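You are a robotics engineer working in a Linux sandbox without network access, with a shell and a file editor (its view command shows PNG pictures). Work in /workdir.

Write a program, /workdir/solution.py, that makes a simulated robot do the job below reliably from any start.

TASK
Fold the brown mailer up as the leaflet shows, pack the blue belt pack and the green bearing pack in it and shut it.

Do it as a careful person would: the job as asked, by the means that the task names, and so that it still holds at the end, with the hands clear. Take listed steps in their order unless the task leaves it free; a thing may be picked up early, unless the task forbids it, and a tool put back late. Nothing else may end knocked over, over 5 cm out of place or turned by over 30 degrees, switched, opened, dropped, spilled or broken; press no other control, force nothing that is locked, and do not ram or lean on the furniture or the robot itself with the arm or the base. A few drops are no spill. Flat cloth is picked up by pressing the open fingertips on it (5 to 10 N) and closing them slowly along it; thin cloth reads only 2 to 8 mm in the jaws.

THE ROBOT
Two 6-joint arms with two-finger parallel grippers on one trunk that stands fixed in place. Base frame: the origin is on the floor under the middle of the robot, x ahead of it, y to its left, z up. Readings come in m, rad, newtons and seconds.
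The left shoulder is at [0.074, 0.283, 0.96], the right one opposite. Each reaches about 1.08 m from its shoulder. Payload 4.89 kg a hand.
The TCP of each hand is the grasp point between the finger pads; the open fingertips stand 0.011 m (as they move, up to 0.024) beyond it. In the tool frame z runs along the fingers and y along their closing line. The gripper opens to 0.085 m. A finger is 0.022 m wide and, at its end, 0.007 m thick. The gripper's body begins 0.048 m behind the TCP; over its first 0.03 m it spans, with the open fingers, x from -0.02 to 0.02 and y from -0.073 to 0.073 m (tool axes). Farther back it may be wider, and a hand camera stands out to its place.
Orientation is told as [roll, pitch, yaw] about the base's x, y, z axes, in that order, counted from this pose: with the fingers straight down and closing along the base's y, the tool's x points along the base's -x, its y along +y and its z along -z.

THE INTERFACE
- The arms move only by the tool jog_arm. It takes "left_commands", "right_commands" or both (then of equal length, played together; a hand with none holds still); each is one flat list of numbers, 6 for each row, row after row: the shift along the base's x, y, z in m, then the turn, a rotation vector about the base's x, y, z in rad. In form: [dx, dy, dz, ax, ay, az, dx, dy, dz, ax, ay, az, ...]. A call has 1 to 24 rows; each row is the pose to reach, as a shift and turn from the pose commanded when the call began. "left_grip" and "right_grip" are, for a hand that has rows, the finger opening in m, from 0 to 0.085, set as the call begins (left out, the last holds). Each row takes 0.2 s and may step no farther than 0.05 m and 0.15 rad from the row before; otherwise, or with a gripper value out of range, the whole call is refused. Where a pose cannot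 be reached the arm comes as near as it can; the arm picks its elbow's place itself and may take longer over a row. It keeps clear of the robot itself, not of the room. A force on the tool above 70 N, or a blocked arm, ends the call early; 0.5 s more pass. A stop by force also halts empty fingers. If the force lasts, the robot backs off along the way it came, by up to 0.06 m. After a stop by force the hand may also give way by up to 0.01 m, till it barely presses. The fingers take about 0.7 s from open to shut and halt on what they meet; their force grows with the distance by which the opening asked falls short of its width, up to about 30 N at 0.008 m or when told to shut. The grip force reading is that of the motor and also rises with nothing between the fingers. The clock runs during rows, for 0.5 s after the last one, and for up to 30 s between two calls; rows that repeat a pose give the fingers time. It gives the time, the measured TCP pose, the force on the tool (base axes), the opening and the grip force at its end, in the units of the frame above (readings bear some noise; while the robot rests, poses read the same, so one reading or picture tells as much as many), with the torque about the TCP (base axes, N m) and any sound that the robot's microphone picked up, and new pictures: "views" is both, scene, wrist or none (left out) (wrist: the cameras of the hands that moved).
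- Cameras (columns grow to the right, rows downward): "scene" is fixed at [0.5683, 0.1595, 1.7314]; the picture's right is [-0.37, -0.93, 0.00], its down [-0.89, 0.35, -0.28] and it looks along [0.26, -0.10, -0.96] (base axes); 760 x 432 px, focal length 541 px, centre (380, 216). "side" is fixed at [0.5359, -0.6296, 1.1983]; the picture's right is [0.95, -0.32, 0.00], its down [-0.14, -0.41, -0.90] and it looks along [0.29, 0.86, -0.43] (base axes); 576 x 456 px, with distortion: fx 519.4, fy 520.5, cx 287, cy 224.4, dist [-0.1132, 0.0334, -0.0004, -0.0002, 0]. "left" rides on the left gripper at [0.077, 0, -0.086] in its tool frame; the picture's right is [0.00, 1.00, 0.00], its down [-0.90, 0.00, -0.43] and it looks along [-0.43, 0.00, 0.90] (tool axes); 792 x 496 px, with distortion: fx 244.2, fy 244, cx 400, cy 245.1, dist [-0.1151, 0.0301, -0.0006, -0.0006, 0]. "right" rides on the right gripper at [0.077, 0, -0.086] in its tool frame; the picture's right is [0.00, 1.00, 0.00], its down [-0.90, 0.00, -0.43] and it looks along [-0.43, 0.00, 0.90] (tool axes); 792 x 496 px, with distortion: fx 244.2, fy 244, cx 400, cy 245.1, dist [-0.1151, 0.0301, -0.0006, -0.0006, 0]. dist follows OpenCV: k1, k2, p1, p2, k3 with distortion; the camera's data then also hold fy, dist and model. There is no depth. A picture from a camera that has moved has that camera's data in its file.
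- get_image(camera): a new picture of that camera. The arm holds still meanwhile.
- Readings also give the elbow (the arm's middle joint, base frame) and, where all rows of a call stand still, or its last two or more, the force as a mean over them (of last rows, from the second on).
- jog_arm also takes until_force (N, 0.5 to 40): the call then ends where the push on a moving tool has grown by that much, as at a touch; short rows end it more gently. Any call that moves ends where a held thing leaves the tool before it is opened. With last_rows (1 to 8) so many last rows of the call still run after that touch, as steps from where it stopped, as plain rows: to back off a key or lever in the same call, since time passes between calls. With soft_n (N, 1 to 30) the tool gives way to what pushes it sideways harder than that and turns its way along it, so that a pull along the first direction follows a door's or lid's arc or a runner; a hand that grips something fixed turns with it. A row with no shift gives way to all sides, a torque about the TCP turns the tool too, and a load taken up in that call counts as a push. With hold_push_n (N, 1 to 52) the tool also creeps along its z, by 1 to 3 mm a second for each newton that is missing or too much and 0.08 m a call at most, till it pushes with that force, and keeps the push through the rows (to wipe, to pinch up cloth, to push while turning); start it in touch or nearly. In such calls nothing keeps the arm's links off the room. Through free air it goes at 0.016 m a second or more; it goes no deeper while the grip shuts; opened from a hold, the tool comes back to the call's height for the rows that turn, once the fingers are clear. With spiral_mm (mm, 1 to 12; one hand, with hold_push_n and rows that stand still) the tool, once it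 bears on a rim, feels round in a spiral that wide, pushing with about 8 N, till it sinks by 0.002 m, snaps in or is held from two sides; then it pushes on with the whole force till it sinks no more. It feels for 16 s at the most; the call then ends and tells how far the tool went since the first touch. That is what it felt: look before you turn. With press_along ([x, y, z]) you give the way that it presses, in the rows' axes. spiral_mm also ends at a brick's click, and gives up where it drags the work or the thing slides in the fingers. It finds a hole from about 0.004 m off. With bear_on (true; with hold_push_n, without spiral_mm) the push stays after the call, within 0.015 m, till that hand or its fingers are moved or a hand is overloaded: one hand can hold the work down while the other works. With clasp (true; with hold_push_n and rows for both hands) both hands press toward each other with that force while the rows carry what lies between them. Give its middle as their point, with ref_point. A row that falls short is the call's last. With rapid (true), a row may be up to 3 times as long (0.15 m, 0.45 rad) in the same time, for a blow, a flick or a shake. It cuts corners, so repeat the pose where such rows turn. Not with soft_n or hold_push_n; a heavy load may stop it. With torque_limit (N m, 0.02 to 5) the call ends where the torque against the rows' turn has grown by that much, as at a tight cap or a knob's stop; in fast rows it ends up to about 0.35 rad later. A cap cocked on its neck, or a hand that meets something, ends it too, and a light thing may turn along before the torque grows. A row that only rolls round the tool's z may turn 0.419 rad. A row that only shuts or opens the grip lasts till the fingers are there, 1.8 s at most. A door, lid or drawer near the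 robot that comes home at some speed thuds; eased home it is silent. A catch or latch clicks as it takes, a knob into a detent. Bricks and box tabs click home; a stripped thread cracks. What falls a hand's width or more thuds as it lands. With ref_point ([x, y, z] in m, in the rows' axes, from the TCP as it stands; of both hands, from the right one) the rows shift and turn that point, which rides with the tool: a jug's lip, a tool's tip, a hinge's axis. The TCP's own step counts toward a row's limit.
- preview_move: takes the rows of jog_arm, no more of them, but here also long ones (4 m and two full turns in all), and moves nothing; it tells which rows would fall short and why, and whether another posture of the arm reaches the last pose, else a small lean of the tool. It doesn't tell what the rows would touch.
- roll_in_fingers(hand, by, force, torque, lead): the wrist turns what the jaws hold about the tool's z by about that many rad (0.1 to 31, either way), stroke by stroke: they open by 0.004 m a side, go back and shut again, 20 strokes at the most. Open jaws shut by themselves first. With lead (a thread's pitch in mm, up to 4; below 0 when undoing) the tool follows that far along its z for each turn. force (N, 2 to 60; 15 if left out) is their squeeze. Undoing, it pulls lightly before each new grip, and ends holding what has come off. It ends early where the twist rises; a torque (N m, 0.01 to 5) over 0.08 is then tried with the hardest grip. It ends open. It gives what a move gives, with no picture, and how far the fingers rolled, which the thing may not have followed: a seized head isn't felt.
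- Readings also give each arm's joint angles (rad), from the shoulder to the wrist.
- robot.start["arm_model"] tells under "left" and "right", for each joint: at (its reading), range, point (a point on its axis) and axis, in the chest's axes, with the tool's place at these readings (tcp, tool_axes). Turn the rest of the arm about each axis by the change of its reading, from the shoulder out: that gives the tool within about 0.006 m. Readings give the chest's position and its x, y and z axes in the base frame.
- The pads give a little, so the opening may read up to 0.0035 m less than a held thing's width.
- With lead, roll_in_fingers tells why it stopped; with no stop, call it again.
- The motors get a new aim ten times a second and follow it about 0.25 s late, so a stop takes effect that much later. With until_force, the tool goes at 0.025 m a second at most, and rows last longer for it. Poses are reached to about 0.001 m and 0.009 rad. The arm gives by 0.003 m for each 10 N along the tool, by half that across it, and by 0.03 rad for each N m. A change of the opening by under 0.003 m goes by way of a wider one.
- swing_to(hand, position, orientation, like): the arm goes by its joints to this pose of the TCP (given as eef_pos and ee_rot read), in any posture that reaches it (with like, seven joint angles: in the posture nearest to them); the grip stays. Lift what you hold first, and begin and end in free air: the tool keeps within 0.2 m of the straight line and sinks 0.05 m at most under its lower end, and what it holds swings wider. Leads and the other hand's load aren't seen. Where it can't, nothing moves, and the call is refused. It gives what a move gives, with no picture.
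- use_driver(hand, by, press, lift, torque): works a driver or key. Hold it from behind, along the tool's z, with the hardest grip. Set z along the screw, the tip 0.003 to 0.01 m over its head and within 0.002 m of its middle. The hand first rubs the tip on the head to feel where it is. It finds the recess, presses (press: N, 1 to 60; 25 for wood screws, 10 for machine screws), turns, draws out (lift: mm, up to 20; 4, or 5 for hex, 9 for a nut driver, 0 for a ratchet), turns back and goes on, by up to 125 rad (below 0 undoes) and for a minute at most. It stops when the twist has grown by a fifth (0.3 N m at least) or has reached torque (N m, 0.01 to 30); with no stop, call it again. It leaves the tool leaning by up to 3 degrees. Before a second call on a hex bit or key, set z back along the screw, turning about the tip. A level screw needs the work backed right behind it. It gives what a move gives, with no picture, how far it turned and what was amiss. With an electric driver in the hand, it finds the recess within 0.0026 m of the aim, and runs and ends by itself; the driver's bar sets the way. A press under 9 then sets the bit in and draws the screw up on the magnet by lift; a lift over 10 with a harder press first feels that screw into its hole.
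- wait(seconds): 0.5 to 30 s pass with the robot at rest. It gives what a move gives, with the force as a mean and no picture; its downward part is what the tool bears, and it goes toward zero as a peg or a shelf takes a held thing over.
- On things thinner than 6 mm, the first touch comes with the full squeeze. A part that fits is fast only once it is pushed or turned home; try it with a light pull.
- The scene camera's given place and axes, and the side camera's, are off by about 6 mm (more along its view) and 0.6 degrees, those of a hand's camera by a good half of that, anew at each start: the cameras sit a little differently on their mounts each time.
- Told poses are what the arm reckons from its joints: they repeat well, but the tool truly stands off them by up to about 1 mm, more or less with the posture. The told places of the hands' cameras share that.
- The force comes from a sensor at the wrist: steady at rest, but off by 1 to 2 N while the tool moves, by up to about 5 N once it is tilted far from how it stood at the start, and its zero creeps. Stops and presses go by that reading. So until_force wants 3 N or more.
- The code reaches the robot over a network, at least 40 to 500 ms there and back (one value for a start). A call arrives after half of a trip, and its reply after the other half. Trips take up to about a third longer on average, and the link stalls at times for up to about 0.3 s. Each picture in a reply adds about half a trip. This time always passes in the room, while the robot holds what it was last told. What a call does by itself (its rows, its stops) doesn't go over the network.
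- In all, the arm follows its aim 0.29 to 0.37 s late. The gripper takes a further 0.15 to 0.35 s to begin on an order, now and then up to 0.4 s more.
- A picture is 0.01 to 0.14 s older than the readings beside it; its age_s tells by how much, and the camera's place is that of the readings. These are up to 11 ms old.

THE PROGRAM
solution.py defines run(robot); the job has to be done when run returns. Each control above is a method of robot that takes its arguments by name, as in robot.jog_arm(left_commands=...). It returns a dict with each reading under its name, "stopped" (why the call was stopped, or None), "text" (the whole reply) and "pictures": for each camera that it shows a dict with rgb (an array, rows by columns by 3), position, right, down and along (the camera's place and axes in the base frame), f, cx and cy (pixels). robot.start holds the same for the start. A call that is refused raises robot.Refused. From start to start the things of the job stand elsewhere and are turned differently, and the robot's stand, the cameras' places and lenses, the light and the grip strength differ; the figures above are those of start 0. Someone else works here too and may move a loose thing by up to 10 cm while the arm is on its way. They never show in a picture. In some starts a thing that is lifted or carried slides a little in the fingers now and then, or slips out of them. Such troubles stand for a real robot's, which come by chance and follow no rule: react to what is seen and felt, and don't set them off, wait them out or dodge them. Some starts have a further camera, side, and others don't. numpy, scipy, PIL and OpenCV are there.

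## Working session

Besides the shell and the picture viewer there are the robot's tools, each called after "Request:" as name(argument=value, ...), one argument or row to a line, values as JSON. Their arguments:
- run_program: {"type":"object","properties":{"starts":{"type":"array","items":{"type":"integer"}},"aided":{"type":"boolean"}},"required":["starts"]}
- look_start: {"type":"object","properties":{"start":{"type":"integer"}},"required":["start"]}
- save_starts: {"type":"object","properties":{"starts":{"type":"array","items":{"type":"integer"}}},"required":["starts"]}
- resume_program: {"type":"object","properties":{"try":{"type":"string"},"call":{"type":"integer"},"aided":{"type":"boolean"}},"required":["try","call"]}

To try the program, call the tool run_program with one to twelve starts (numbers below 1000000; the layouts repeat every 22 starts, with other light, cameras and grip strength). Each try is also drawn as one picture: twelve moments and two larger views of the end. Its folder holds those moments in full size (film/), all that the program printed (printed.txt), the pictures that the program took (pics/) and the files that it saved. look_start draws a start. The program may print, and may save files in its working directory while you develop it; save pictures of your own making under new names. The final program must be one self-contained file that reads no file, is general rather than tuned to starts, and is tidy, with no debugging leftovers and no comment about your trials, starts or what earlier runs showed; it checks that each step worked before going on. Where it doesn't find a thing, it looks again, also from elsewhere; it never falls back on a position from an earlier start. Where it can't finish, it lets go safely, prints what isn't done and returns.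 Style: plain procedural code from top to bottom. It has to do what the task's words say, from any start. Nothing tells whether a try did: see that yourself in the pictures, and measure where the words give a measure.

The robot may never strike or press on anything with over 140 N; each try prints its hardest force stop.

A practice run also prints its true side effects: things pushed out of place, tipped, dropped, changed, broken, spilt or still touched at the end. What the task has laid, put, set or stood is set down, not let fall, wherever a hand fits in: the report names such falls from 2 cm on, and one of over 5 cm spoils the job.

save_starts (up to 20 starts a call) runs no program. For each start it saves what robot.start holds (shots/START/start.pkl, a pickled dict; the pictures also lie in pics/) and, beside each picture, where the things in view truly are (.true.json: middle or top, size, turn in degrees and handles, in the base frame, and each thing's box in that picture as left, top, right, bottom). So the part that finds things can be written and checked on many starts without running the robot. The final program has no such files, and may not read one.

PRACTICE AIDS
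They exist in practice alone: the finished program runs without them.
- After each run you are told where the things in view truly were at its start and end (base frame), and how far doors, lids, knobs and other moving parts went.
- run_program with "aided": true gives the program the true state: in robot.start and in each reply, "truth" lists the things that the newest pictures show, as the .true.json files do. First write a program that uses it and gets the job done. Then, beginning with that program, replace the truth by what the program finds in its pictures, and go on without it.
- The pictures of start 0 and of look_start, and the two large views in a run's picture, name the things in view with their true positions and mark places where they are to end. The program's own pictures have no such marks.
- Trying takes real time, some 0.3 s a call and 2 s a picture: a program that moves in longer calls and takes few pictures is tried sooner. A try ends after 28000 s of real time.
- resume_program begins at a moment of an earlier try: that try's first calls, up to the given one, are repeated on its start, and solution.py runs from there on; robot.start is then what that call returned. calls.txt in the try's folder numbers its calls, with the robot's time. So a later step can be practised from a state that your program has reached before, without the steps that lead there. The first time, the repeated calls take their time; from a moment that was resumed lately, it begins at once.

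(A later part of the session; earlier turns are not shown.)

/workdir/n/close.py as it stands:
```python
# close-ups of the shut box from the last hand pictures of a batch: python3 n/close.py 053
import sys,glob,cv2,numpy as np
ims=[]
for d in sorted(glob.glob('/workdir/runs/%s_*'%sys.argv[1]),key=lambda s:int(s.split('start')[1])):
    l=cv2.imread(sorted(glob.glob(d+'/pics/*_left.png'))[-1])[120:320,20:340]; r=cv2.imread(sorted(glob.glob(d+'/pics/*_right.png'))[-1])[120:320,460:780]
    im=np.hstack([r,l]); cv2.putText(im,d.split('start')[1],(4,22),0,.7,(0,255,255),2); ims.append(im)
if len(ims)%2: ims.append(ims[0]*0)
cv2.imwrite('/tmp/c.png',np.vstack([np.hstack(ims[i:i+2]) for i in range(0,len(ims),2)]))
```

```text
truly, at the start (base frame, m): brown mailer middle [0.736, 0.165, 0.741], turned -76.0 degrees; blue belt pack middle [0.887, 0.394, 0.748], turned 29.0 degrees; brown mailer inside top [0.74, 0.165, 0.743], turned -76.0 degrees; green bearing pack middle [0.974, -0.035, 0.748], turned 62.0 degrees; brown mailer left inner wall middle [0.691, 0.346, 0.741], turned to 0.0 degrees (shut 90.0, open 0.0); brown mailer left wall top middle [0.699, 0.315, 0.741], turned to 0.0 degrees (shut 90.0, open 0.0); brown mailer left front ear middle [0.627, 0.256, 0.741], turned to -0.0 degrees (shut 90.0, open 0.0); brown mailer left outer wall middle [0.707, 0.283, 0.741], turned to -0.0 degrees (shut 90.0, open 0.0); brown mailer left back ear middle [0.79, 0.296, 0.741], turned to 0.0 degrees (shut 90.0, open 0.0); brown mailer front wall middle [0.654, 0.144, 0.741], turned to 0.0 degrees (shut 90.0, open 0.0); brown mailer left lid wing middle [0.877, 0.306, 0.741], turned to 0.0 degrees (shut 90.0, open 0.0); brown mailer back wall middle [0.819, 0.185,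 0.741], turned to -0.0 degrees (shut 90.0, open 0.0); brown mailer right front ear middle [0.682, 0.033, 0.741], turned to -0.0 degrees (shut 90.0, open 0.0); brown mailer right inner wall middle [0.782, -0.017, 0.741], turned to 0.0 degrees (shut 90.0, open 0.0); brown mailer lid middle [0.901, 0.206, 0.741], turned to -0.0 degrees (shut 90.0, open 0.0); brown mailer right wall top middle [0.774, 0.014, 0.741], turned to 0.0 degrees (shut 90.0, open 0.0)
truly, at the end (base frame, m): brown mailer middle [0.676, 0.165, 0.741], turned -89.0 degrees; blue belt pack middle [0.706, 0.165, 0.751], turned 92.0 degrees; brown mailer inside top [0.68, 0.165, 0.743], turned -89.0 degrees; green bearing pack middle [0.649, 0.163, 0.751], turned 92.0 degrees; brown mailer left wall top middle [0.674, 0.255, 0.799], turned to 91.3 degrees (shut 90.0, open 0.0); brown mailer right wall top middle [0.678, 0.074, 0.799], turned to 92.8 degrees (shut 90.0, open 0.0); brown mailer left outer wall middle [0.674, 0.258, 0.771], turned to 89.5 degrees (shut 90.0, open 0.0); brown mailer right outer wall middle [0.679, 0.071, 0.771], turned to 89.5 degrees (shut 90.0, open 0.0); brown mailer left lid wing middle [0.674, 0.247, 0.776], turned to 89.4 degrees (shut 90.0, open 0.0); brown mailer left inner wall middle [0.674, 0.251, 0.771], turned to 88.0 degrees (shut 90.0, open 0.0); brown mailer right lid wing middle [0.678, 0.083, 0.776], turned to 90.2 degrees (shut 90.0, open 0.0); brown mailer right inner wall middle [0.678, 0.078, 0.771], turned to 86.5 degrees (shut 90.0, open 0.0); brown mailer left front ear middle [0.64, 0.254, 0.771], turned to 89.5 degrees (shut 90.0, open 0.0); brown mailer left back ear middle [0.705, 0.255, 0.769], turned to 89.5 degrees (shut 90.0, open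 0.0); brown mailer right front ear middle [0.645, 0.074, 0.771], turned to 89.5 degrees (shut 90.0, open 0.0); brown mailer right back ear middle [0.709, 0.075, 0.769], turned to 89.5 degrees (shut 90.0, open 0.0)
truly, parts that move: brown mailer left inner wall turns from 90 (shut) to 0 (open) degrees: 0 at the start, 0 to 110 on the way, 88 at the end; brown mailer left wall top turns from 90 (shut) to 0 (open) degrees: 0 at the start, 0 to 93.8 on the way, 91.3 at the end; brown mailer left front ear turns from 90 (shut) to 0 (open) degrees: -0 at the start, -22.7 to 160.6 on the way, 89.5 at the end; brown mailer left outer wall turns from 90 (shut) to 0 (open) degrees: -0 at the start, -0 to 90.4 on the way, 89.5 at the end; brown mailer left back ear turns from 90 (shut) to 0 (open) degrees: 0 at the start, -15.7 to 161.9 on the way, 89.5 at the end; brown mailer front wall turns from 90 (shut) to 0 (open) degrees: 0 at the start, -0.9 to 143.4 on the way, 85.5 at the end; brown mailer left lid wing turns from 90 (shut) to 0 (open) degrees: 0 at the start, 0 to 172 on the way, 89.4 at the end; brown mailer back wall turns from 90 (shut) to 0 (open) degrees: -0 at the start, -0.4 to 142.4 on the way, 91.3 at the end
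The mailer is folded, packed and shut.
```

```bash
cd /workdir; cmp solution.py bak/final_a.py && echo same; for s in 137 141 144; do echo == $s; ls runs/054_start$s/pics | grep png | tr '\n' ' '; echo; done; cat runs/054_start144/calls.txt | tr '\n' ';'
```

```text
same
== 137
000_left.png 000_right.png 000_scene.png 000_side.png 001_scene.png 003_left.png 004_right.png 007_left.png 008_right.png 011_left.png 012_right.png 014_left.png 015_right.png 022_left.png 023_right.png 044_left.png 055_right.png 060_right.png 067_right.png 071_left.png 072_right.png 081_left.png 087_left.png 092_left.png 104_left.png 105_right.png 111_left.png 115_left.png 141_right.png 146_right.png 177_left.png 178_right.png 180_left.png 183_left.png 192_left.png 193_right.png 194_left.png 195_right.png 200_left.png 201_right.png 202_left.png 203_right.png 205_right.png 207_right.png 213_right.png 215_right.png 221_right.png 223_right.png 228_right.png 230_right.png 236_right.png 238_right.png 244_right.png 246_right.png 251_right.png 253_right.png 259_right.png 261_right.png 267_right.png 269_right.png 274_right.png 276_right.png 
== 141
000_left.png 000_right.png 000_scene.png 000_side.png 001_scene.png 003_left.png 004_right.png 007_left.png 008_right.png 011_left.png 012_right.png 014_left.png 015_right.png 022_left.png 023_right.png 025_left.png 026_right.png 029_left.png 030_right.png 035_left.png 036_right.png 055_left.png 067_right.png 072_right.png 078_right.png 083_right.png 088_left.png 089_right.png 100_left.png 101_right.png 109_right.png 116_right.png 127_left.png 128_right.png 138_left.png 139_right.png 144_left.png 147_left.png 148_right.png 153_left.png 157_left.png 191_right.png 195_right.png 229_left.png 230_right.png 233_right.png 236_right.png 244_left.png 245_right.png 246_left.png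 247_right.png 253_left.png 254_right.png 255_left.png 256_right.png 258_left.png 260_left.png 265_left.png 268_left.png 270_left.png 274_left.png 278_left.png 280_left.png 284_left.png 288_left.png 290_left.png 294_left.png 297_left.png 299_left.png 308_left.png 309_right.png 310_left.png 311_right.png 313_left.png 
== 144
000_left.png 000_right.png 000_scene.png 000_side.png 001_scene.png 003_left.png 004_right.png 007_left.png 008_right.png 011_left.png 012_right.png 014_left.png 015_right.png 022_left.png 023_right.png 043_left.png 064_left.png 065_left.png 066_right.png 
1 0.2 s get_image;2 3.2 s jog_arm;3 3.4 s get_image;4 3.9 s get_image;5 8.0 s jog_arm;6 8.2 s get_image;7 8.7 s get_image;8 17.2 s jog_arm;9 17.4 s get_image;10 17.9 s get_image;11 20.0 s jog_arm;12 20.2 s get_image;13 20.7 s get_image;14 22.8 s jog_arm;15 24.5 s jog_arm;16 29.0 s jog_arm;17 30.9 s jog_arm;18 31.2 s get_image;19 31.6 s get_image;20 34.5 s jog_arm;21 37.4 s jog_arm;22 39.9 s jog_arm;23 42.2 s jog_arm;24 44.1 s jog_arm;25 46.2 s jog_arm;26 48.0 s jog_arm;27 50.1 s jog_arm;28 54.5 s jog_arm;29 56.6 s jog_arm;30 61.9 s jog_arm;31 63.8 s jog_arm;32 66.9 s jog_arm;33 67.2 s get_image;34 71.3 s jog_arm;35 74.2 s jog_arm;36 76.7 s jog_arm;37 79.8 s jog_arm;38 81.8 s jog_arm;39 83.8 s jog_arm;40 85.8 s jog_arm;41 88.5 s jog_arm;42 92.0 s jog_arm;43 94.1 s jog_arm;44 99.4 s jog_arm;45 101.3 s jog_arm;46 102.6 s jog_arm;47 105.7 s jog_arm;48 106.0 s get_image;49 108.0 s get_image;50 108.5 s get_image;51 113.2 s jog_arm;52 119.3 s jog_arm;53 121.0 s jog_arm;54 127.0 s jog_arm;
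```

View /workdir/runs/054_start144/film.png

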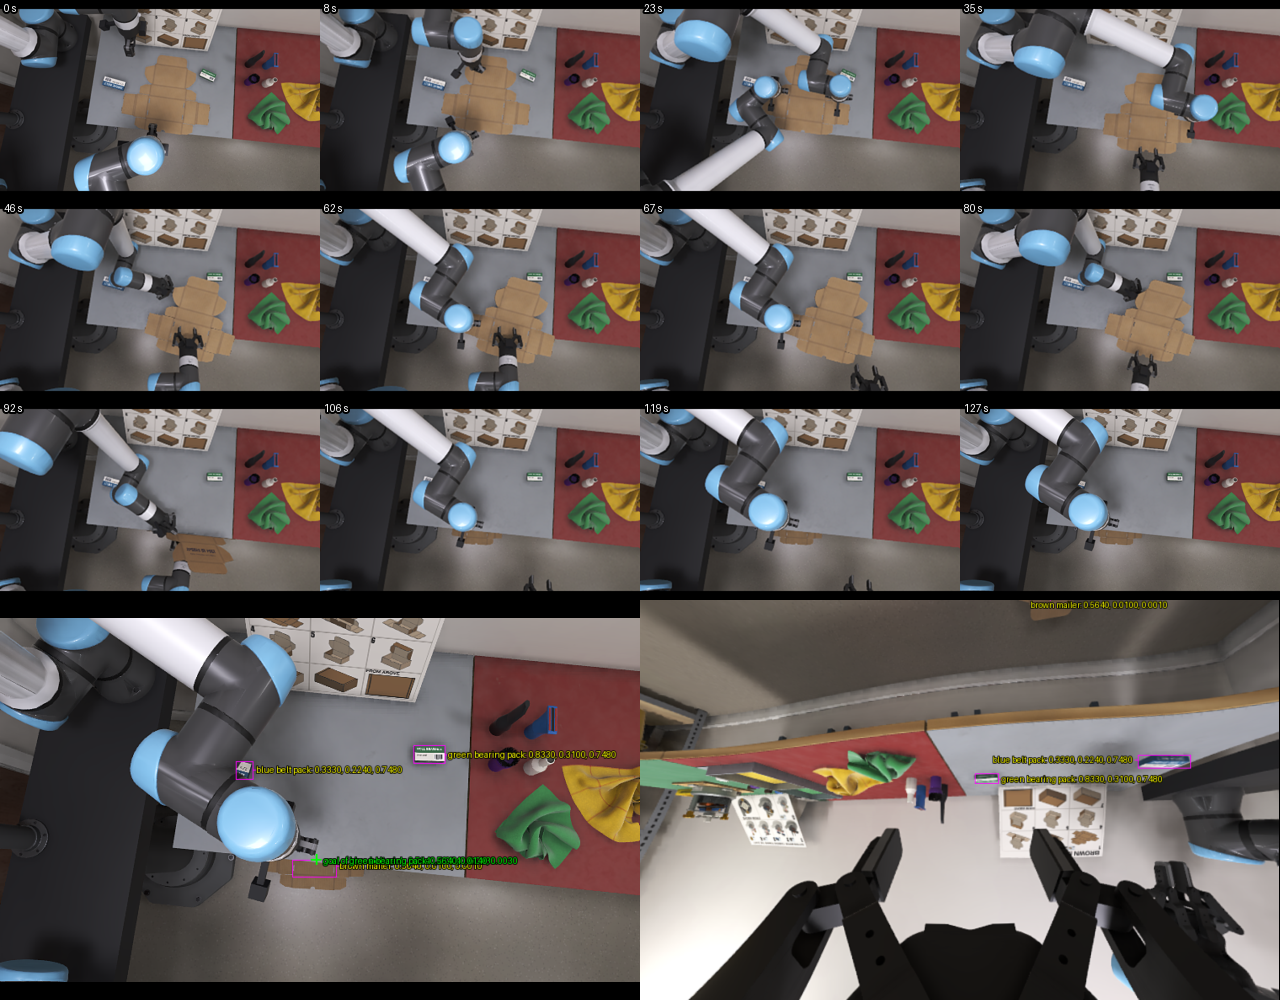

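```bash
cd /workdir; python3 - <<'E'
import cv2,numpy as np
L=['137/pics/203_right','137/pics/205_right','137/pics/207_right','137/pics/215_right','141/pics/258_left','141/pics/260_left','141/pics/265_left','141/pics/268_left','141/pics/270_left','141/pics/299_left','141/pics/310_left','141/pics/313_left']
ims=[]
for l in L:
    im=cv2.resize(cv2.imread('runs/054_start%s.png'%l),(528,330),interpolation=cv2.INTER_AREA); cv2.putText(im,l.replace('/pics',''),(4,22),0,.7,(0,255,255),2); ims.append(im)
cv2.imwrite('/tmp/a.png',np.vstack([np.hstack(ims[i:i+3]) for i in range(0,12,3)]))
E
tail -62 runs/054_start137/calls.txt | head -24 | tr '\n' ';'
```

```text
181 341.9 s jog_arm;182 345.6 s jog_arm;183 349.1 s jog_arm;184 349.1 s get_image;185 350.7 s jog_arm;186 350.7 s get_image;187 353.5 s jog_arm;188 355.0 s jog_arm;189 358.6 s jog_arm;190 362.1 s jog_arm;191 362.1 s get_image;192 363.7 s jog_arm;193 363.8 s get_image;194 366.4 s jog_arm;195 367.9 s jog_arm;196 371.6 s jog_arm;197 375.0 s jog_arm;198 375.1 s get_image;199 376.7 s jog_arm;200 376.8 s get_image;201 379.5 s jog_arm;202 381.0 s jog_arm;203 384.6 s jog_arm;204 388.1 s jog_arm;
```

View /tmp/a.png

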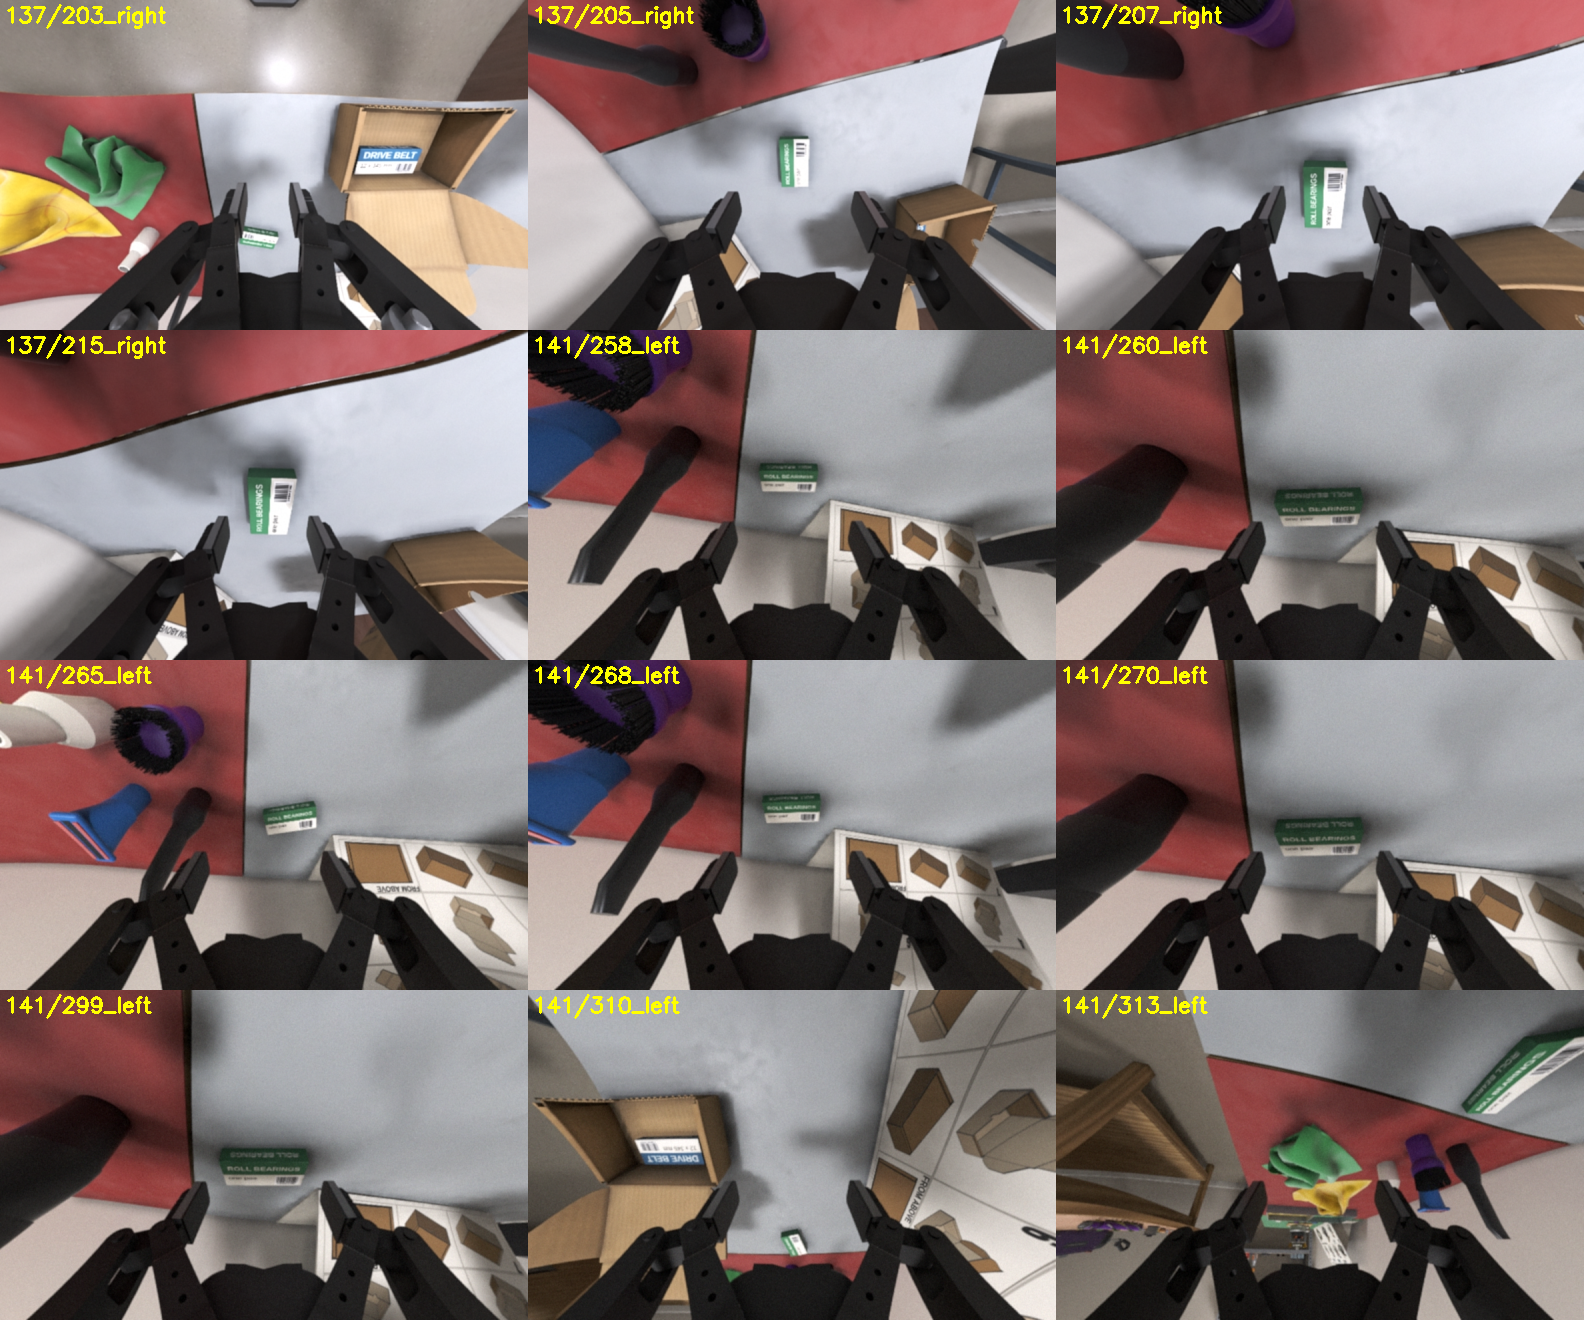

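```bash
cd /workdir; ./mk watch=raise_back_wall
```

```text
UNDEFINED _AID in jog_arm
UNDEFINED _AID in _look
```

Request:
run_program(
  starts=[137,141,144],
  aided=true,
)

```text
start 137: the program ran to its end; ended at 472 s after 256 calls; force stops 0; side effects: none; picture: runs/055_start137/film.png
truly, at the start (base frame, m): brown mailer middle [0.722, 0.198, 0.741], turned -109.0 degrees; blue belt pack middle [0.972, 0.399, 0.748], turned 59.0 degrees; brown mailer inside top [0.725, 0.197, 0.743], turned -109.0 degrees; green bearing pack middle [0.895, -0.048, 0.748], turned -104.0 degrees; brown mailer left front ear middle [0.681, 0.335, 0.741], turned to -0.0 degrees (shut 90.0, open 0.0); brown mailer right inner wall middle [0.659, 0.023, 0.741], turned to 0.0 degrees (shut 90.0, open 0.0); brown mailer right wall top middle [0.67, 0.052, 0.741], turned to 0.0 degrees (shut 90.0, open 0.0); brown mailer front wall middle [0.641, 0.227, 0.741], turned to 0.0 degrees (shut 90.0, open 0.0); brown mailer right front ear middle [0.604, 0.118, 0.741], turned to -0.0 degrees (shut 90.0, open 0.0); brown mailer right outer wall middle [0.681, 0.083, 0.741], turned to -0.0 degrees (shut 90.0, open 0.0); brown mailer left outer wall middle [0.762, 0.314, 0.741], turned to -0.0 degrees (shut 90.0, open 0.0); brown mailer left wall top middle [0.773, 0.345, 0.741], turned to 0.0 degrees (shut 90.0, open 0.0); brown mailer left inner wall middle [0.784, 0.374, 0.741], turned to 0.0 degrees (shut 90.0, open 0.0); brown mailer right back ear middle [0.763, 0.062, 0.741], turned to 0.0 degrees (shut 90.0, open 0.0); green cloth middle [0.738, -0.299, 0.755], its own corners [[0.784, -0.255, 0.741], [0.672, -0.286, 0.741], [0.655, -0.357, 0.741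], [0.863, -0.326, 0.741]], 30% lying open
truly, at the end (base frame, m): brown mailer middle [0.678, 0.167, 0.741], turned -89.0 degrees; blue belt pack middle [0.707, 0.167, 0.751], turned 92.0 degrees; brown mailer inside top [0.682, 0.167, 0.743], turned -89.0 degrees; green bearing pack middle [0.897, -0.046, 0.748], turned -104.0 degrees; brown mailer right lid wing middle [0.77, 0.074, 0.847], turned to 52.2 degrees (shut 90.0, open 0.0); brown mailer left lid wing middle [0.767, 0.266, 0.845], turned to 45.0 degrees (shut 90.0, open 0.0); brown mailer right wall top middle [0.68, 0.077, 0.799], turned to 92.3 degrees (shut 90.0, open 0.0); brown mailer left wall top middle [0.676, 0.257, 0.799], turned to 92.2 degrees (shut 90.0, open 0.0); brown mailer right outer wall middle [0.68, 0.073, 0.771], turned to 89.5 degrees (shut 90.0, open 0.0); brown mailer right front ear middle [0.646, 0.076, 0.771], turned to 89.5 degrees (shut 90.0, open 0.0); brown mailer left outer wall middle [0.676, 0.26, 0.771], turned to 89.5 degrees (shut 90.0, open 0.0); brown mailer left front ear middle [0.642, 0.256, 0.771], turned to 89.5 degrees (shut 90.0, open 0.0); brown mailer right inner wall middle [0.68, 0.081, 0.771], turned to 87.0 degrees (shut 90.0, open 0.0); brown mailer left inner wall middle [0.676, 0.253, 0.771], turned to 87.1 degrees (shut 90.0, open 0.0); brown mailer right back ear middle [0.711, 0.077, 0.769], turned to 89.5 degrees (shut 90.0, open 0.0); brown mailer left back ear middle [0.707, 0.258, 0.769], turned to 89.5 degrees (shut 90.0, open 0.0)
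truly, parts that move: brown mailer left front ear turns from 90 (shut) to 0 (open) degrees: -0 at the start, -19.3 to 158.8 on the way, 89.5 at the end; brown mailer right inner wall turns from 90 (shut) to 0 (open) degrees: 0 at the start, 0 to 109.6 on the way, 87 at the end; brown mailer right wall top turns from 90 (shut) to 0 (open) degrees: 0 at the start, 0 to 94.8 on the way, 92.3 at the end; brown mailer front wall turns from 90 (shut) to 0 (open) degrees: 0 at the start, -1.1 to 142.2 on the way, 85 at the end; brown mailer right front ear turns from 90 (shut) to 0 (open) degrees: -0 at the start, -19.3 to 154.5 on the way, 89.5 at the end; brown mailer right outer wall turns from 90 (shut) to 0 (open) degrees: -0 at the start, -0 to 90.4 on the way, 89.5 at the end; brown mailer left outer wall turns from 90 (shut) to 0 (open) degrees: -0 at the start, -0 to 90.3 on the way, 89.5 at the end; brown mailer left wall top turns from 90 (shut) to 0 (open) degrees: 0 at the start, 0 to 93.6 on the way, 92.2 at the end
The mailer is not packed or shut: the green pack could not be laid in the box.

start 141: the program ran to its end; ended at 625 s after 319 calls; force stops 0; side effects: none; picture: runs/055_start141/film.png
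truly, at the start (base frame, m): brown mailer middle [0.621, 0.149, 0.741], turned 31.0 degrees; blue belt pack middle [0.287, 0.276, 0.748], turned -105.0 degrees; brown mailer inside top [0.619, 0.152, 0.743], turned 31.0 degrees; green bearing pack middle [0.871, 0.414, 0.748], turned -163.0 degrees; mailer leaflet middle [0.58, 0.521, 0.883], turned 0.0 degrees; brown mailer left front ear middle [0.566, 0.018, 0.741], turned to -0.0 degrees (shut 90.0, open 0.0); brown mailer tuck flap middle [0.493, 0.363, 0.741], turned to -0.0 degrees (shut 90.0, open 0.0); brown mailer left lid wing middle [0.445, 0.242, 0.741], turned to 0.0 degrees (shut 90.0, open 0.0); brown mailer lid middle [0.534, 0.294, 0.741], turned to -0.0 degrees (shut 90.0, open 0.0); brown mailer left wall top middle [0.488, 0.069, 0.741], turned to 0.0 degrees (shut 90.0, open 0.0); brown mailer left outer wall middle [0.516, 0.086, 0.741], turned to -0.0 degrees (shut 90.0, open 0.0); brown mailer left inner wall middle [0.461, 0.053, 0.741], turned to 0.0 degrees (shut 90.0, open 0.0); brown mailer front wall middle [0.665, 0.076, 0.741], turned to 0.0 degrees (shut 90.0, open 0.0); brown mailer right lid wing middle [0.622, 0.348, 0.741], turned to 0.0 degrees (shut 90.0, open 0.0); brown mailer back wall middle [0.577, 0.223, 0.741], turned to -0.0 degrees (shut 90.0, open 0.0); brown mailer left back ear middle [0.479, 0.162, 0.741], turned to 0.0 degrees (shut 90.0, open 0.0)
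truly, at the end (base frame, m): brown mailer middle [0.617, 0.11, 0.741], turned -88.0 degrees; blue belt pack middle [0.643, 0.113, 0.751], turned -88.0 degrees; brown mailer inside top [0.621, 0.111, 0.743], turned -88.0 degrees; green bearing pack middle [0.59, 0.111, 0.751], turned -87.0 degrees; brown mailer left wall top middle [0.613, 0.201, 0.8], turned to 88.1 degrees (shut 90.0, open 0.0); brown mailer right wall top middle [0.62, 0.02, 0.8], turned to 89.0 degrees (shut 90.0, open 0.0); brown mailer left outer wall middle [0.613, 0.204, 0.771], turned to 89.5 degrees (shut 90.0, open 0.0); brown mailer right outer wall middle [0.62, 0.017, 0.771], turned to 89.5 degrees (shut 90.0, open 0.0); brown mailer left lid wing middle [0.614, 0.193, 0.776], turned to 89.0 degrees (shut 90.0, open 0.0); brown mailer left inner wall middle [0.613, 0.197, 0.771], turned to 91.2 degrees (shut 90.0, open 0.0); brown mailer right lid wing middle [0.62, 0.029, 0.776], turned to 91.3 degrees (shut 90.0, open 0.0); brown mailer right front ear middle [0.586, 0.019, 0.772], turned to 89.4 degrees (shut 90.0, open 0.0); brown mailer left back ear middle [0.644, 0.202, 0.769], turned to 89.5 degrees (shut 90.0, open 0.0); brown mailer right inner wall middle [0.62, 0.024, 0.771], turned to 90.3 degrees (shut 90.0, open 0.0); brown mailer left front ear middle [0.579, 0.199, 0.772], turned to 89.4 degrees (shut 90.0, open 0.0); brown mailer right back ear middle [0.651, 0.022, 0.769], turned to 89.5 degrees (shut 90.0, open 0.0)
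truly, parts that move: brown mailer left front ear turns from 90 (shut) to 0 (open) degrees: -0 at the start, -16.8 to 153.8 on the way, 89.4 at the end; brown mailer tuck flap turns from 90 (shut) to 0 (open) degrees: -0 at the start, -0 to 118.3 on the way, 88.4 at the end; brown mailer left lid wing turns from 90 (shut) to 0 (open) degrees: 0 at the start, 0 to 172 on the way, 89 at the end; brown mailer lid turns from 90 (shut) to 0 (open) degrees: -0 at the start, -100.3 to 91.1 on the way, 91 at the end; brown mailer left wall top turns from 90 (shut) to 0 (open) degrees: 0 at the start, 0 to 90.5 on the way, 88.1 at the end; brown mailer left outer wall turns from 90 (shut) to 0 (open) degrees: -0 at the start, -0 to 90.4 on the way, 89.5 at the end; brown mailer left inner wall turns from 90 (shut) to 0 (open) degrees: 0 at the start, 0 to 119.3 on the way, 91.2 at the end; brown mailer front wall turns from 90 (shut) to 0 (open) degrees: 0 at the start, -1.6 to 142.3 on the way, 84.2 at the end
The mailer is folded, packed and shut.

start 144: the program ran to its end; ended at 589 s after 270 calls; force stops 0; side effects: none; picture: runs/055_start144/film.png
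truly, at the start (base frame, m): brown mailer middle [0.603, 0.123, 0.741], turned -2.0 degrees; blue belt pack middle [0.333, 0.224, 0.748], turned 170.0 degrees; brown mailer inside top [0.603, 0.127, 0.743], turned -2.0 degrees; green bearing pack middle [0.798, 0.315, 0.748], turned -20.0 degrees; brown mailer front wall middle [0.6, 0.038, 0.741], turned to 0.0 degrees (shut 90.0, open 0.0); brown mailer left lid wing middle [0.506, 0.298, 0.741], turned to 0.0 degrees (shut 90.0, open 0.0); mailer leaflet middle [0.58, 0.52, 0.883], turned 0.0 degrees; brown mailer left front ear middle [0.485, 0.044, 0.741], turned to -0.0 degrees (shut 90.0, open 0.0); brown mailer left back ear middle [0.491, 0.212, 0.741], turned to 0.0 degrees (shut 90.0, open 0.0); brown mailer right front ear middle [0.715, 0.035, 0.741], turned to -0.0 degrees (shut 90.0, open 0.0); brown mailer lid middle [0.609, 0.293, 0.741], turned to -0.0 degrees (shut 90.0, open 0.0); brown mailer tuck flap middle [0.612, 0.373, 0.741], turned to -0.0 degrees (shut 90.0, open 0.0); brown mailer left outer wall middle [0.481, 0.128, 0.741], turned to -0.0 degrees (shut 90.0, open 0.0); brown mailer left wall top middle [0.448, 0.129, 0.741], turned to 0.0 degrees (shut 90.0, open 0.0); brown mailer back wall middle [0.606, 0.209, 0.741], turned to -0.0 degrees (shut 90.0, open 0.0); brown mailer left inner wall middle [0.417, 0.13, 0.741], turned to 0.0 degrees (shut 90.0, open 0.0)
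truly, at the end (base frame, m): brown mailer middle [0.609, 0.111, 0.741], turned -89.0 degrees; blue belt pack middle [0.638, 0.113, 0.751], turned 92.0 degrees; brown mailer inside top [0.613, 0.111, 0.743], turned -89.0 degrees; green bearing pack middle [0.59, 0.111, 0.751], turned 92.0 degrees; brown mailer left wall top middle [0.607, 0.201, 0.799], turned to 91.8 degrees (shut 90.0, open 0.0); brown mailer right wall top middle [0.611, 0.021, 0.799], turned to 93.1 degrees (shut 90.0, open 0.0); brown mailer left outer wall middle [0.607, 0.205, 0.771], turned to 89.5 degrees (shut 90.0, open 0.0); brown mailer right outer wall middle [0.611, 0.018, 0.771], turned to 89.5 degrees (shut 90.0, open 0.0); brown mailer left lid wing middle [0.607, 0.193, 0.776], turned to 90.0 degrees (shut 90.0, open 0.0); brown mailer right lid wing middle [0.611, 0.029, 0.776], turned to 90.6 degrees (shut 90.0, open 0.0); brown mailer left inner wall middle [0.607, 0.197, 0.771], turned to 87.5 degrees (shut 90.0, open 0.0); brown mailer right inner wall middle [0.611, 0.025, 0.771], turned to 86.2 degrees (shut 90.0, open 0.0); brown mailer left front ear middle [0.573, 0.2, 0.771], turned to 89.5 degrees (shut 90.0, open 0.0); brown mailer right front ear middle [0.577, 0.02, 0.771], turned to 89.5 degrees (shut 90.0, open 0.0); brown mailer left back ear middle [0.638, 0.202, 0.769], turned to 89.5 degrees (shut 90.0, open 0.0); brown mailer right back ear middle [0.642, 0.022, 0.769], turned to 89.5 degrees (shut 90.0, open 0.0)
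truly, parts that move: brown mailer front wall turns from 90 (shut) to 0 (open) degrees: 0 at the start, -1.3 to 143.8 on the way, 85.4 at the end; brown mailer left lid wing turns from 90 (shut) to 0 (open) degrees: 0 at the start, 0 to 172 on the way, 90 at the end; brown mailer left front ear turns from 90 (shut) to 0 (open) degrees: -0 at the start, -24.2 to 156.9 on the way, 89.5 at the end; brown mailer left back ear turns from 90 (shut) to 0 (open) degrees: 0 at the start, -4.9 to 160.1 on the way, 89.5 at the end; brown mailer right front ear turns from 90 (shut) to 0 (open) degrees: -0 at the start, -24.2 to 162.6 on the way, 89.5 at the end; brown mailer lid turns from 90 (shut) to 0 (open) degrees: -0 at the start, -98.6 to 91.1 on the way, 91 at the end; brown mailer tuck flap turns from 90 (shut) to 0 (open) degrees: -0 at the start, -0 to 118.1 on the way, 88.4 at the end; brown mailer left outer wall turns from 90 (shut) to 0 (open) degrees: -0 at the start, -0 to 90.4 on the way, 89.5 at the end
The mailer is folded, packed and shut.
```

```bash
cd /workdir; echo 137; grep -A400 '== pack_both' runs/055_start137/log.txt | grep -A16 -m1 "GRIP \['right'" | cut -c1-330; echo 141; grep -A400 '== pack_both' runs/055_start141/log.txt | sed -n '/push_blue_back/,/== crease_lid/p' | grep -v "^#.*pick_up.*w85" | cut -c1-150 | tail -48
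```

```text
137
   GRIP ['right', 0, 0, 'shift', 23.5, 3.5, 40, 62, np.float64(-16.57714800863357)]
#180 331s pick_up R(242.3 201.2 125.6) F(-0 0 0) w85.1/0 
   PACK green 1 0.34 (221 210) -17 true (220 209 8) -16
#182 332s pick_up R(244.4 203.5 40.6) F(0 1 0) w62.0/0 
   PACK green 1 0.36 (230 230) -17 true (220 209 8) -16
#184 335s pick_up R(252.8 222.9 15.9) F(0 1 2) w62.4/1 TOUCH
#185 336s pick_up R(252.2 223.2 84.8) F(0 -0 0) w62.0/0 
#186 340s pick_up L(-200.5 -0.0 136.2) F(-1 1 1) w35.6/0 R(200.8 0.2 139.6) F(1 1 0) w62.0/0 
   GRIP ['right', 0, 15, 'shift', 0, 3.5, 40, 62, np.float64(-16.57714800863357)]
#187 344s pick_up R(260.0 221.0 123.0) F(-0 -0 1) w85.1/0 
   PACK green 1 0.34 (221 210) -14 true (220 209 8) -16
#189 345s pick_up R(230.9 207.8 40.3) F(0 -0 0) w62.0/0 
   PACK green 1 0.36 (228 230) -17 true (220 209 8) -16
#191 348s pick_up R(231.2 229.3 18.6) F(0 -0 2) w62.4/0 TOUCH
#192 349s pick_up R(231.3 229.6 88.1) F(-0 0 -0) w62.0/0 
#193 353s pick_up L(-200.5 -0.1 136.2) F(-1 1 0) w35.6/0 R(200.5 0.2 140.2) F(1 0 0) w62.0/0 
   GRIP ['right', 0, 15, 'shift', 0, 3.5, 40, 62, np.float64(-16.57714800863357)]
141
#225 434s pick_up L(-256.7 264.9 110.5) F(0 -0 1) w84.8/0 
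   PACK green 1 0.33 (-303 254) -75 true (-305 254 8) -73
#227 436s pick_up L(-288.1 257.5 40.3) F(1 -0 0) w84.8/0 
   PACK green 1 0.19 (-313 292) 6 true (-305 254 8) -73
#229 437s pick_up L(-288.0 257.6 110.3) F(-0 -0 -0) w84.8/0 
#230 442s pick_up L(-200.1 -0.7 148.1) F(-0 0 -0) w84.8/0 R(199.9 0.2 138.2) F(-1 0 -0) w50.4/0 
   GRIP ['left', 0, 15, 'shift', 23.5, 3.5, 40, 62, np.float64(6.143588581279118)]
#231 446s pick_up L(-258.2 297.6 123.0) F(0 -0 0) w84.8/0 
   PACK green 1 0.36 (-303 254) -75 true (-305 254 8) -73
#233 451s pick_up L(-199.9 0.1 147.9) F(-0 1 -0) w84.8/0 R(199.8 0.2 138.2) F(-0 0 1) w50.4/0 
   GRIP ['left', 90, 25, 'shift', 0, 3.5, 75, 85, np.float64(-74.85641141872088)]
#234 455s pick_up L(-256.5 266.4 110.6) F(1 0 1) w84.8/0 
   PACK green 1 0.33 (-303 254) -72 true (-305 254 8) -73
#236 457s pick_up L(-288.4 258.6 40.1) F(1 -0 0) w84.8/0 
   PACK green 1 0.28 (-305 254) -72 true (-305 254 8) -73
#238 460s pick_up L(-303.1 254.5 11.3) F(1 -0 1) w84.8/0 
#239 462s pick_up L(-304.4 253.9 8.3) F(1 0 1) w75.2/22 
#240 464s carry L(-199.8 264.8 18.0) F(0 -0 0) w75.2/22 
#241 465s carry L(-199.6 264.9 8.4) F(0 0 1) w75.2/22 TOUCH
#242 467s carry L(-198.5 265.3 11.0) F(0 -0 1) w83.2/0 
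#243 469s carry L(-197.6 265.0 131.6) F(0 0 -0) w83.2/0 
#244 472s carry L(-199.7 -0.3 147.0) F(0 0 -0) w83.2/0 R(199.9 0.3 138.1) F(0 1 0) w50.4/0 
   LOOK #246 stow ok=1 a=0.88 (616 110 -90.2) off(1.2 1.2 0.5 t0) lw=40 rw=52
   PACK green 2 0.38 (-34 405) -66 true (-200 264 8) -73
   GRIP ['left', 0, 33, 'shift', 0, 3.5, 40, 62, np.float64(-65.83751968700392)]
#249 477s pick_up L(-7.1 344.6 110.1) F(0 -2 1) w83.2/0 
   PACK green 1 0.18 (-206 299) 12 true (-200 264 8) -73
#251 481s pick_up L(-199.9 -0.7 147.3) F(0 0 0) w83.2/0 R(199.8 0.1 138.2) F(-1 1 1) w50.4/0 
   GRIP ['left', -90, 0, 'stow', 0, 3.5, 75, 85, np.float64(12.162480312996081)]
#252 484s pick_up L(-206.6 298.2 115.7) F(0 -0 -0) w83.2/0 
   PACK green 1 0.38 (-200 263) -72 true (-200 264 8) -73
#254 488s pick_up L(-199.7 -0.2 147.2) F(-0 0 -0) w83.2/0 R(199.7 0.1 138.1) F(0 -1 -0) w50.4/0 
   GRIP ['left', -90, 0, 'stow', 0, 3.5, 75, 85, np.float64(-71.83751968700392)]
#255 491s pick_up L(-199.7 262.0 115.5) F(-0 -0 -0) w83.2/0 
   PACK green 1 0.40 (-200 265) -72 true (-200 264 8) -73
#257 492s pick_up L(-199.5 264.0 38.1) F(0 0 0) w83.2/0 
   PACK green 1 0.40 (-200 263) -75 true (-200 264 8) -73
#259 495s pick_up L(-200.0 262.1 5.9) F(0 0 1) w83.2/0 
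#260 497s pick_up L(-199.9 262.2 3.3) F(-0 0 0) w75.6/22 
#261 502s carry L(0.3 -20.9 25.5) F(0 1 0) w75.6/22 
#262 503s carry L(0.2 -20.8 25.2) F(0 0 -0) w75.6/21 
#263 505s carry L(0.0 -20.6 6.4) F(0 0 1) w75.6/22 TOUCH
#264 507s carry L(0.1 -20.6 9.2) F(0 0 0) w83.2/0 
#265 508s carry L(-0.1 -21.2 132.8) F(0 0 -0) w83.2/0 
#266 511s carry L(-199.8 -0.5 147.0) F(1 -0 -0) w83.2/0 R(199.9 0.4 138.1) F(-1 0 0) w50.4/0 
   LOOK #268 stow ok=1 a=0.87 (616 110 -90.2) off(1.0 1.2 0.5 t0) lw=40 rw=52
   PACK green 2 0.48 (-0 -21) 3 true (-0 -21 11) 1
== crease_lid call 270 edge 615.5 98.4 -89.9
```

```bash
cd /workdir; sed -n '/== feel_table/,/hold_base/p' runs/055_start144/log.txt | cut -c1-190; for r in 052_start119 052_start122 055_start141 052_start112; do echo $r; grep -A9 '== fold_walls' runs/$r/log.txt | cut -c1-130; done
```

```text
== feel_table call 7 edge 604.0 112.8 -2.3
#8 17s reach_corners L(153.0 72.6 111.0) F(0 -0 -1) w0.0/19 R(-152.7 71.8 111.5) F(-0 -0 -0) w0.0/15 
   LOOK #10 reach_corners ok=1 a=0.84 (605 124 -2.0) off(-2.2 -0.9 -0.1 t0) back=-0
#11 20s reach_corners L(152.8 71.7 15.3) F(-0 -0 0) w0.0/19 R(-153.4 72.2 15.9) F(0 -0 0) w0.0/15 
   LOOK #13 reach_corners ok=1 a=0.74 (605 124 -1.9) off(-1.7 -1.2 -0.2 t0) back=-0
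#14 22s feel_table L(153.4 71.4 2.0) F(0 -1 0) w0.0/20 TOUCH
#15 24s feel_table R(-152.9 72.0 3.1) F(-0 0 1) w0.0/15 TOUCH
== bring_to_edge call 15 edge 605.1 113.3 -2.1
#16 29s drag_blank L(148.0 66.7 2.1) F(-0 -0 -0) w0.0/20 R(-148.8 67.9 2.1) F(-1 1 0) w0.0/15 
#17 30s drag_blank L(151.2 69.9 101.5) F(-0 -0 -1) w0.0/20 R(-151.7 70.0 102.0) F(-0 -0 -1) w0.0/14 
   LOOK #19 drag_blank ok=1 a=0.83 (721 42 -0.0) off(-2.2 -0.5 -0.3 t0) back=0
== fold_walls call 19 edge 721.0 30.3 -0.2
#20 34s raise_back_wall R(-0.4 -92.5 33.9) F(0 -1 -2) w59.9/0   >#21 off(-2.3 -0.5 -0.3 t0) front=-0 back=0
#22 38s raise_back_wall L(-175.4 174.7 67.4) F(0 -2 -0) w0.0/19   >#23 off(-2.3 -0.5 -0.3 t0) front=-0 back=0
#24 40s raise_back_wall R(-0.3 -92.9 -15.3) F(0 -1 -1) w59.9/0   >#25 off(-2.3 -3.1 -0.3 t21) front=-1 back=-0
#26 43s raise_back_wall L(-71.5 174.8 14.4) F(-0 -2 -0) w0.0/20   >#27 off(2.5 -7.9 -3.2 t20) front=-1 back=-1
#28 46s raise_back_wall R(-0.3 -93.2 18.9) F(0 -1 -2) w59.9/0   >#29 off(5.1 -13.8 -5.0 t17) front=-1 back=-1
#30 48s raise_back_wall R(-10.5 -0.2 29.1) F(0 -1 -1) w59.9/0   >#31 off(5.9 -16.0 -5.4 t16) front=-1 back=-1
#32 50s bear/raise_back_wall R(-9.9 -0.5 16.7) F(1 -2 -1) w59.9/0 TOUCH
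#33 52s pres/raise_back_wall R(-9.8 0.5 10.9) F(-2 2 27) w62.2/4 
#34 57s raise_back_wall L(-72.4 -11.9 99.4) F(-0 -0 1) w0.0/19   >#35 off(6.1 -16.4 -5.9 t0) front=-1 back=121 lid=7 lw=16
#36 60s raise_back_wall L(-72.0 -29.5 86.6) F(-3 18 22) w0.0/19   >#37 off(6.9 -18.5 -4.6 t0) front=-1 back=137 lid=-8 lbe=-5 lw=37 rbe=-5
#38 66s raise_back_wall L(-200.0 -0.2 135.6) F(-0 0 -1) w0.0/19   >#39 off(7.1 -18.4 -4.4 t0) front=-1 back=73 lw=17
#40 68s ease/raise_back_wall R(-10.8 -1.4 13.0) F(-0 -1 -2) w64.0/0 
#41 71s raise_back_wall R(150.0 -143.7 109.4) F(-0 -1 -2) w64.0/0   >#42 off(7.2 -18.8 -4.3 t0) front=-1 lw=17
   LOOK #43 fold_walls ok=1 a=0.94 (728 25 -4.4) off(0.1 -1.8 0.1 t0) front=-1 lw=17(20)
#44 76s hold_base L(32.9 16.6 13.9) F(-0 1 0) w40.0/0 
052_start119
== fold_walls call 19 edge 719.7 28.9 0.2
#20 39s raise_back_wall R(-0.4 -93.5 33.7) F(-4 -5 -1) w60.5/0 
#21 42s raise_back_wall L(-175.6 175.3 67.6) F(2 -0 -1) w0.0/33 
#22 45s raise_back_wall R(-0.6 -93.5 -15.1) F(-3 -5 -0) w60.8/0 
#23 47s raise_back_wall L(-72.1 175.6 13.9) F(1 0 -2) w0.0/33 
#24 49s raise_back_wall R(-0.9 -93.4 18.3) F(-4 -6 -1) w60.8/0 
#25 51s raise_back_wall R(-10.8 -1.2 28.9) F(-3 -5 -1) w60.5/0 
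#26 53s bear/raise_back_wall R(-10.8 -1.5 16.2) F(-3 -5 -1) w60.8/0 TOUCH
#27 56s pres/raise_back_wall R(-10.2 -0.2 10.9) F(-9 -4 27) w61.7/8 
#28 61s raise_back_wall L(-72.8 -11.1 98.7) F(1 1 0) w0.0/33 
052_start122
== fold_walls call 19 edge 720.5 29.2 0.2
#20 31s raise_back_wall R(-0.2 -92.9 34.1) F(-2 -1 -0) w60.5/0 
#21 34s raise_back_wall L(-175.6 174.8 67.3) F(-2 1 0) w0.0/33 
#22 37s raise_back_wall R(-0.2 -93.1 -15.1) F(-2 -0 0) w60.5/0 
#23 39s raise_back_wall L(-72.4 174.7 14.4) F(-2 1 -0) w0.0/33 
#24 41s raise_back_wall R(-0.4 -93.2 18.6) F(-2 -1 -1) w60.5/0 
#25 43s raise_back_wall R(-10.3 -1.2 28.6) F(-2 -1 -1) w60.5/0 
#26 44s bear/raise_back_wall R(-10.0 -1.2 16.8) F(-2 -1 -1) w60.5/0 TOUCH
#27 46s pres/raise_back_wall R(-9.4 0.3 10.9) F(-5 1 26) w61.4/5 
#28 50s raise_back_wall L(-73.0 -11.8 99.0) F(-2 3 -1) w0.0/33 
055_start141
== fold_walls call 30 edge 722.2 29.8 0.1
#31 49s raise_back_wall R(0.2 -93.5 34.4) F(-2 -1 2) w60.0/0   >#32 off(-0.8 0.3 0.0 t0) front=0 back=0
#33 52s raise_back_wall L(-176.0 175.6 67.2) F(-3 0 2) w0.0/18   >#34 off(-0.8 0.3 0.0 t0) front=0 back=0
#35 55s raise_back_wall R(-0.6 -93.5 -15.2) F(-2 0 3) w60.0/0   >#36 off(-0.8 -2.5 0.0 t20) front=-1 back=-0
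#37 57s raise_back_wall L(-72.4 175.1 14.1) F(-3 0 2) w0.0/18   >#38 off(4.6 -6.3 -3.3 t20) front=-2 back=-1
#39 59s raise_back_wall R(-0.4 -93.3 18.9) F(-2 0 2) w60.0/0   >#40 off(6.6 -11.5 -4.3 t17) front=-2 back=-1
#41 61s raise_back_wall R(-10.3 -1.2 29.3) F(-2 0 2) w60.0/0   >#42 off(7.6 -14.5 -4.8 t16) front=-2 back=-1
#43 63s bear/raise_back_wall R(-10.0 -0.9 17.4) F(-2 1 2) w60.0/0 TOUCH
#44 65s pres/raise_back_wall R(-9.2 0.3 11.3) F(-4 4 26) w61.6/4 
#45 68s raise_back_wall L(-72.9 -11.8 98.5) F(-1 2 2) w0.0/18   >#46 off(8.8 -17.5 -6.0 t0) front=-1 back=121 lid=7 lw=15
052_start112
== fold_walls call 19 edge -150.1 30.3 -0.1
#20 35s raise_back_wall R(0.3 -94.0 33.8) F(-0 -4 2) w60.0/0 
#21 39s raise_back_wall L(-175.8 174.5 67.0) F(-2 2 1) w0.0/26 
#22 42s raise_back_wall R(0.3 -93.6 -15.0) F(1 -3 3) w60.0/0 
#23 44s raise_back_wall L(-72.1 174.2 13.9) F(-3 3 0) w0.0/25 
#24 46s raise_back_wall R(0.3 -93.3 18.5) F(0 -4 2) w60.0/0 
#25 48s raise_back_wall R(-9.7 -2.0 28.3) F(0 -4 2) w60.0/0 
#26 50s bear/raise_back_wall R(-9.6 -1.8 17.4) F(-0 -4 2) w60.0/0 TOUCH
#27 52s pres/raise_back_wall R(-10.2 -0.2 10.8) F(3 -2 23) w61.2/4 
#28 56s raise_back_wall L(-72.1 -13.0 98.6) F(-1 4 2) w0.0/26 
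```

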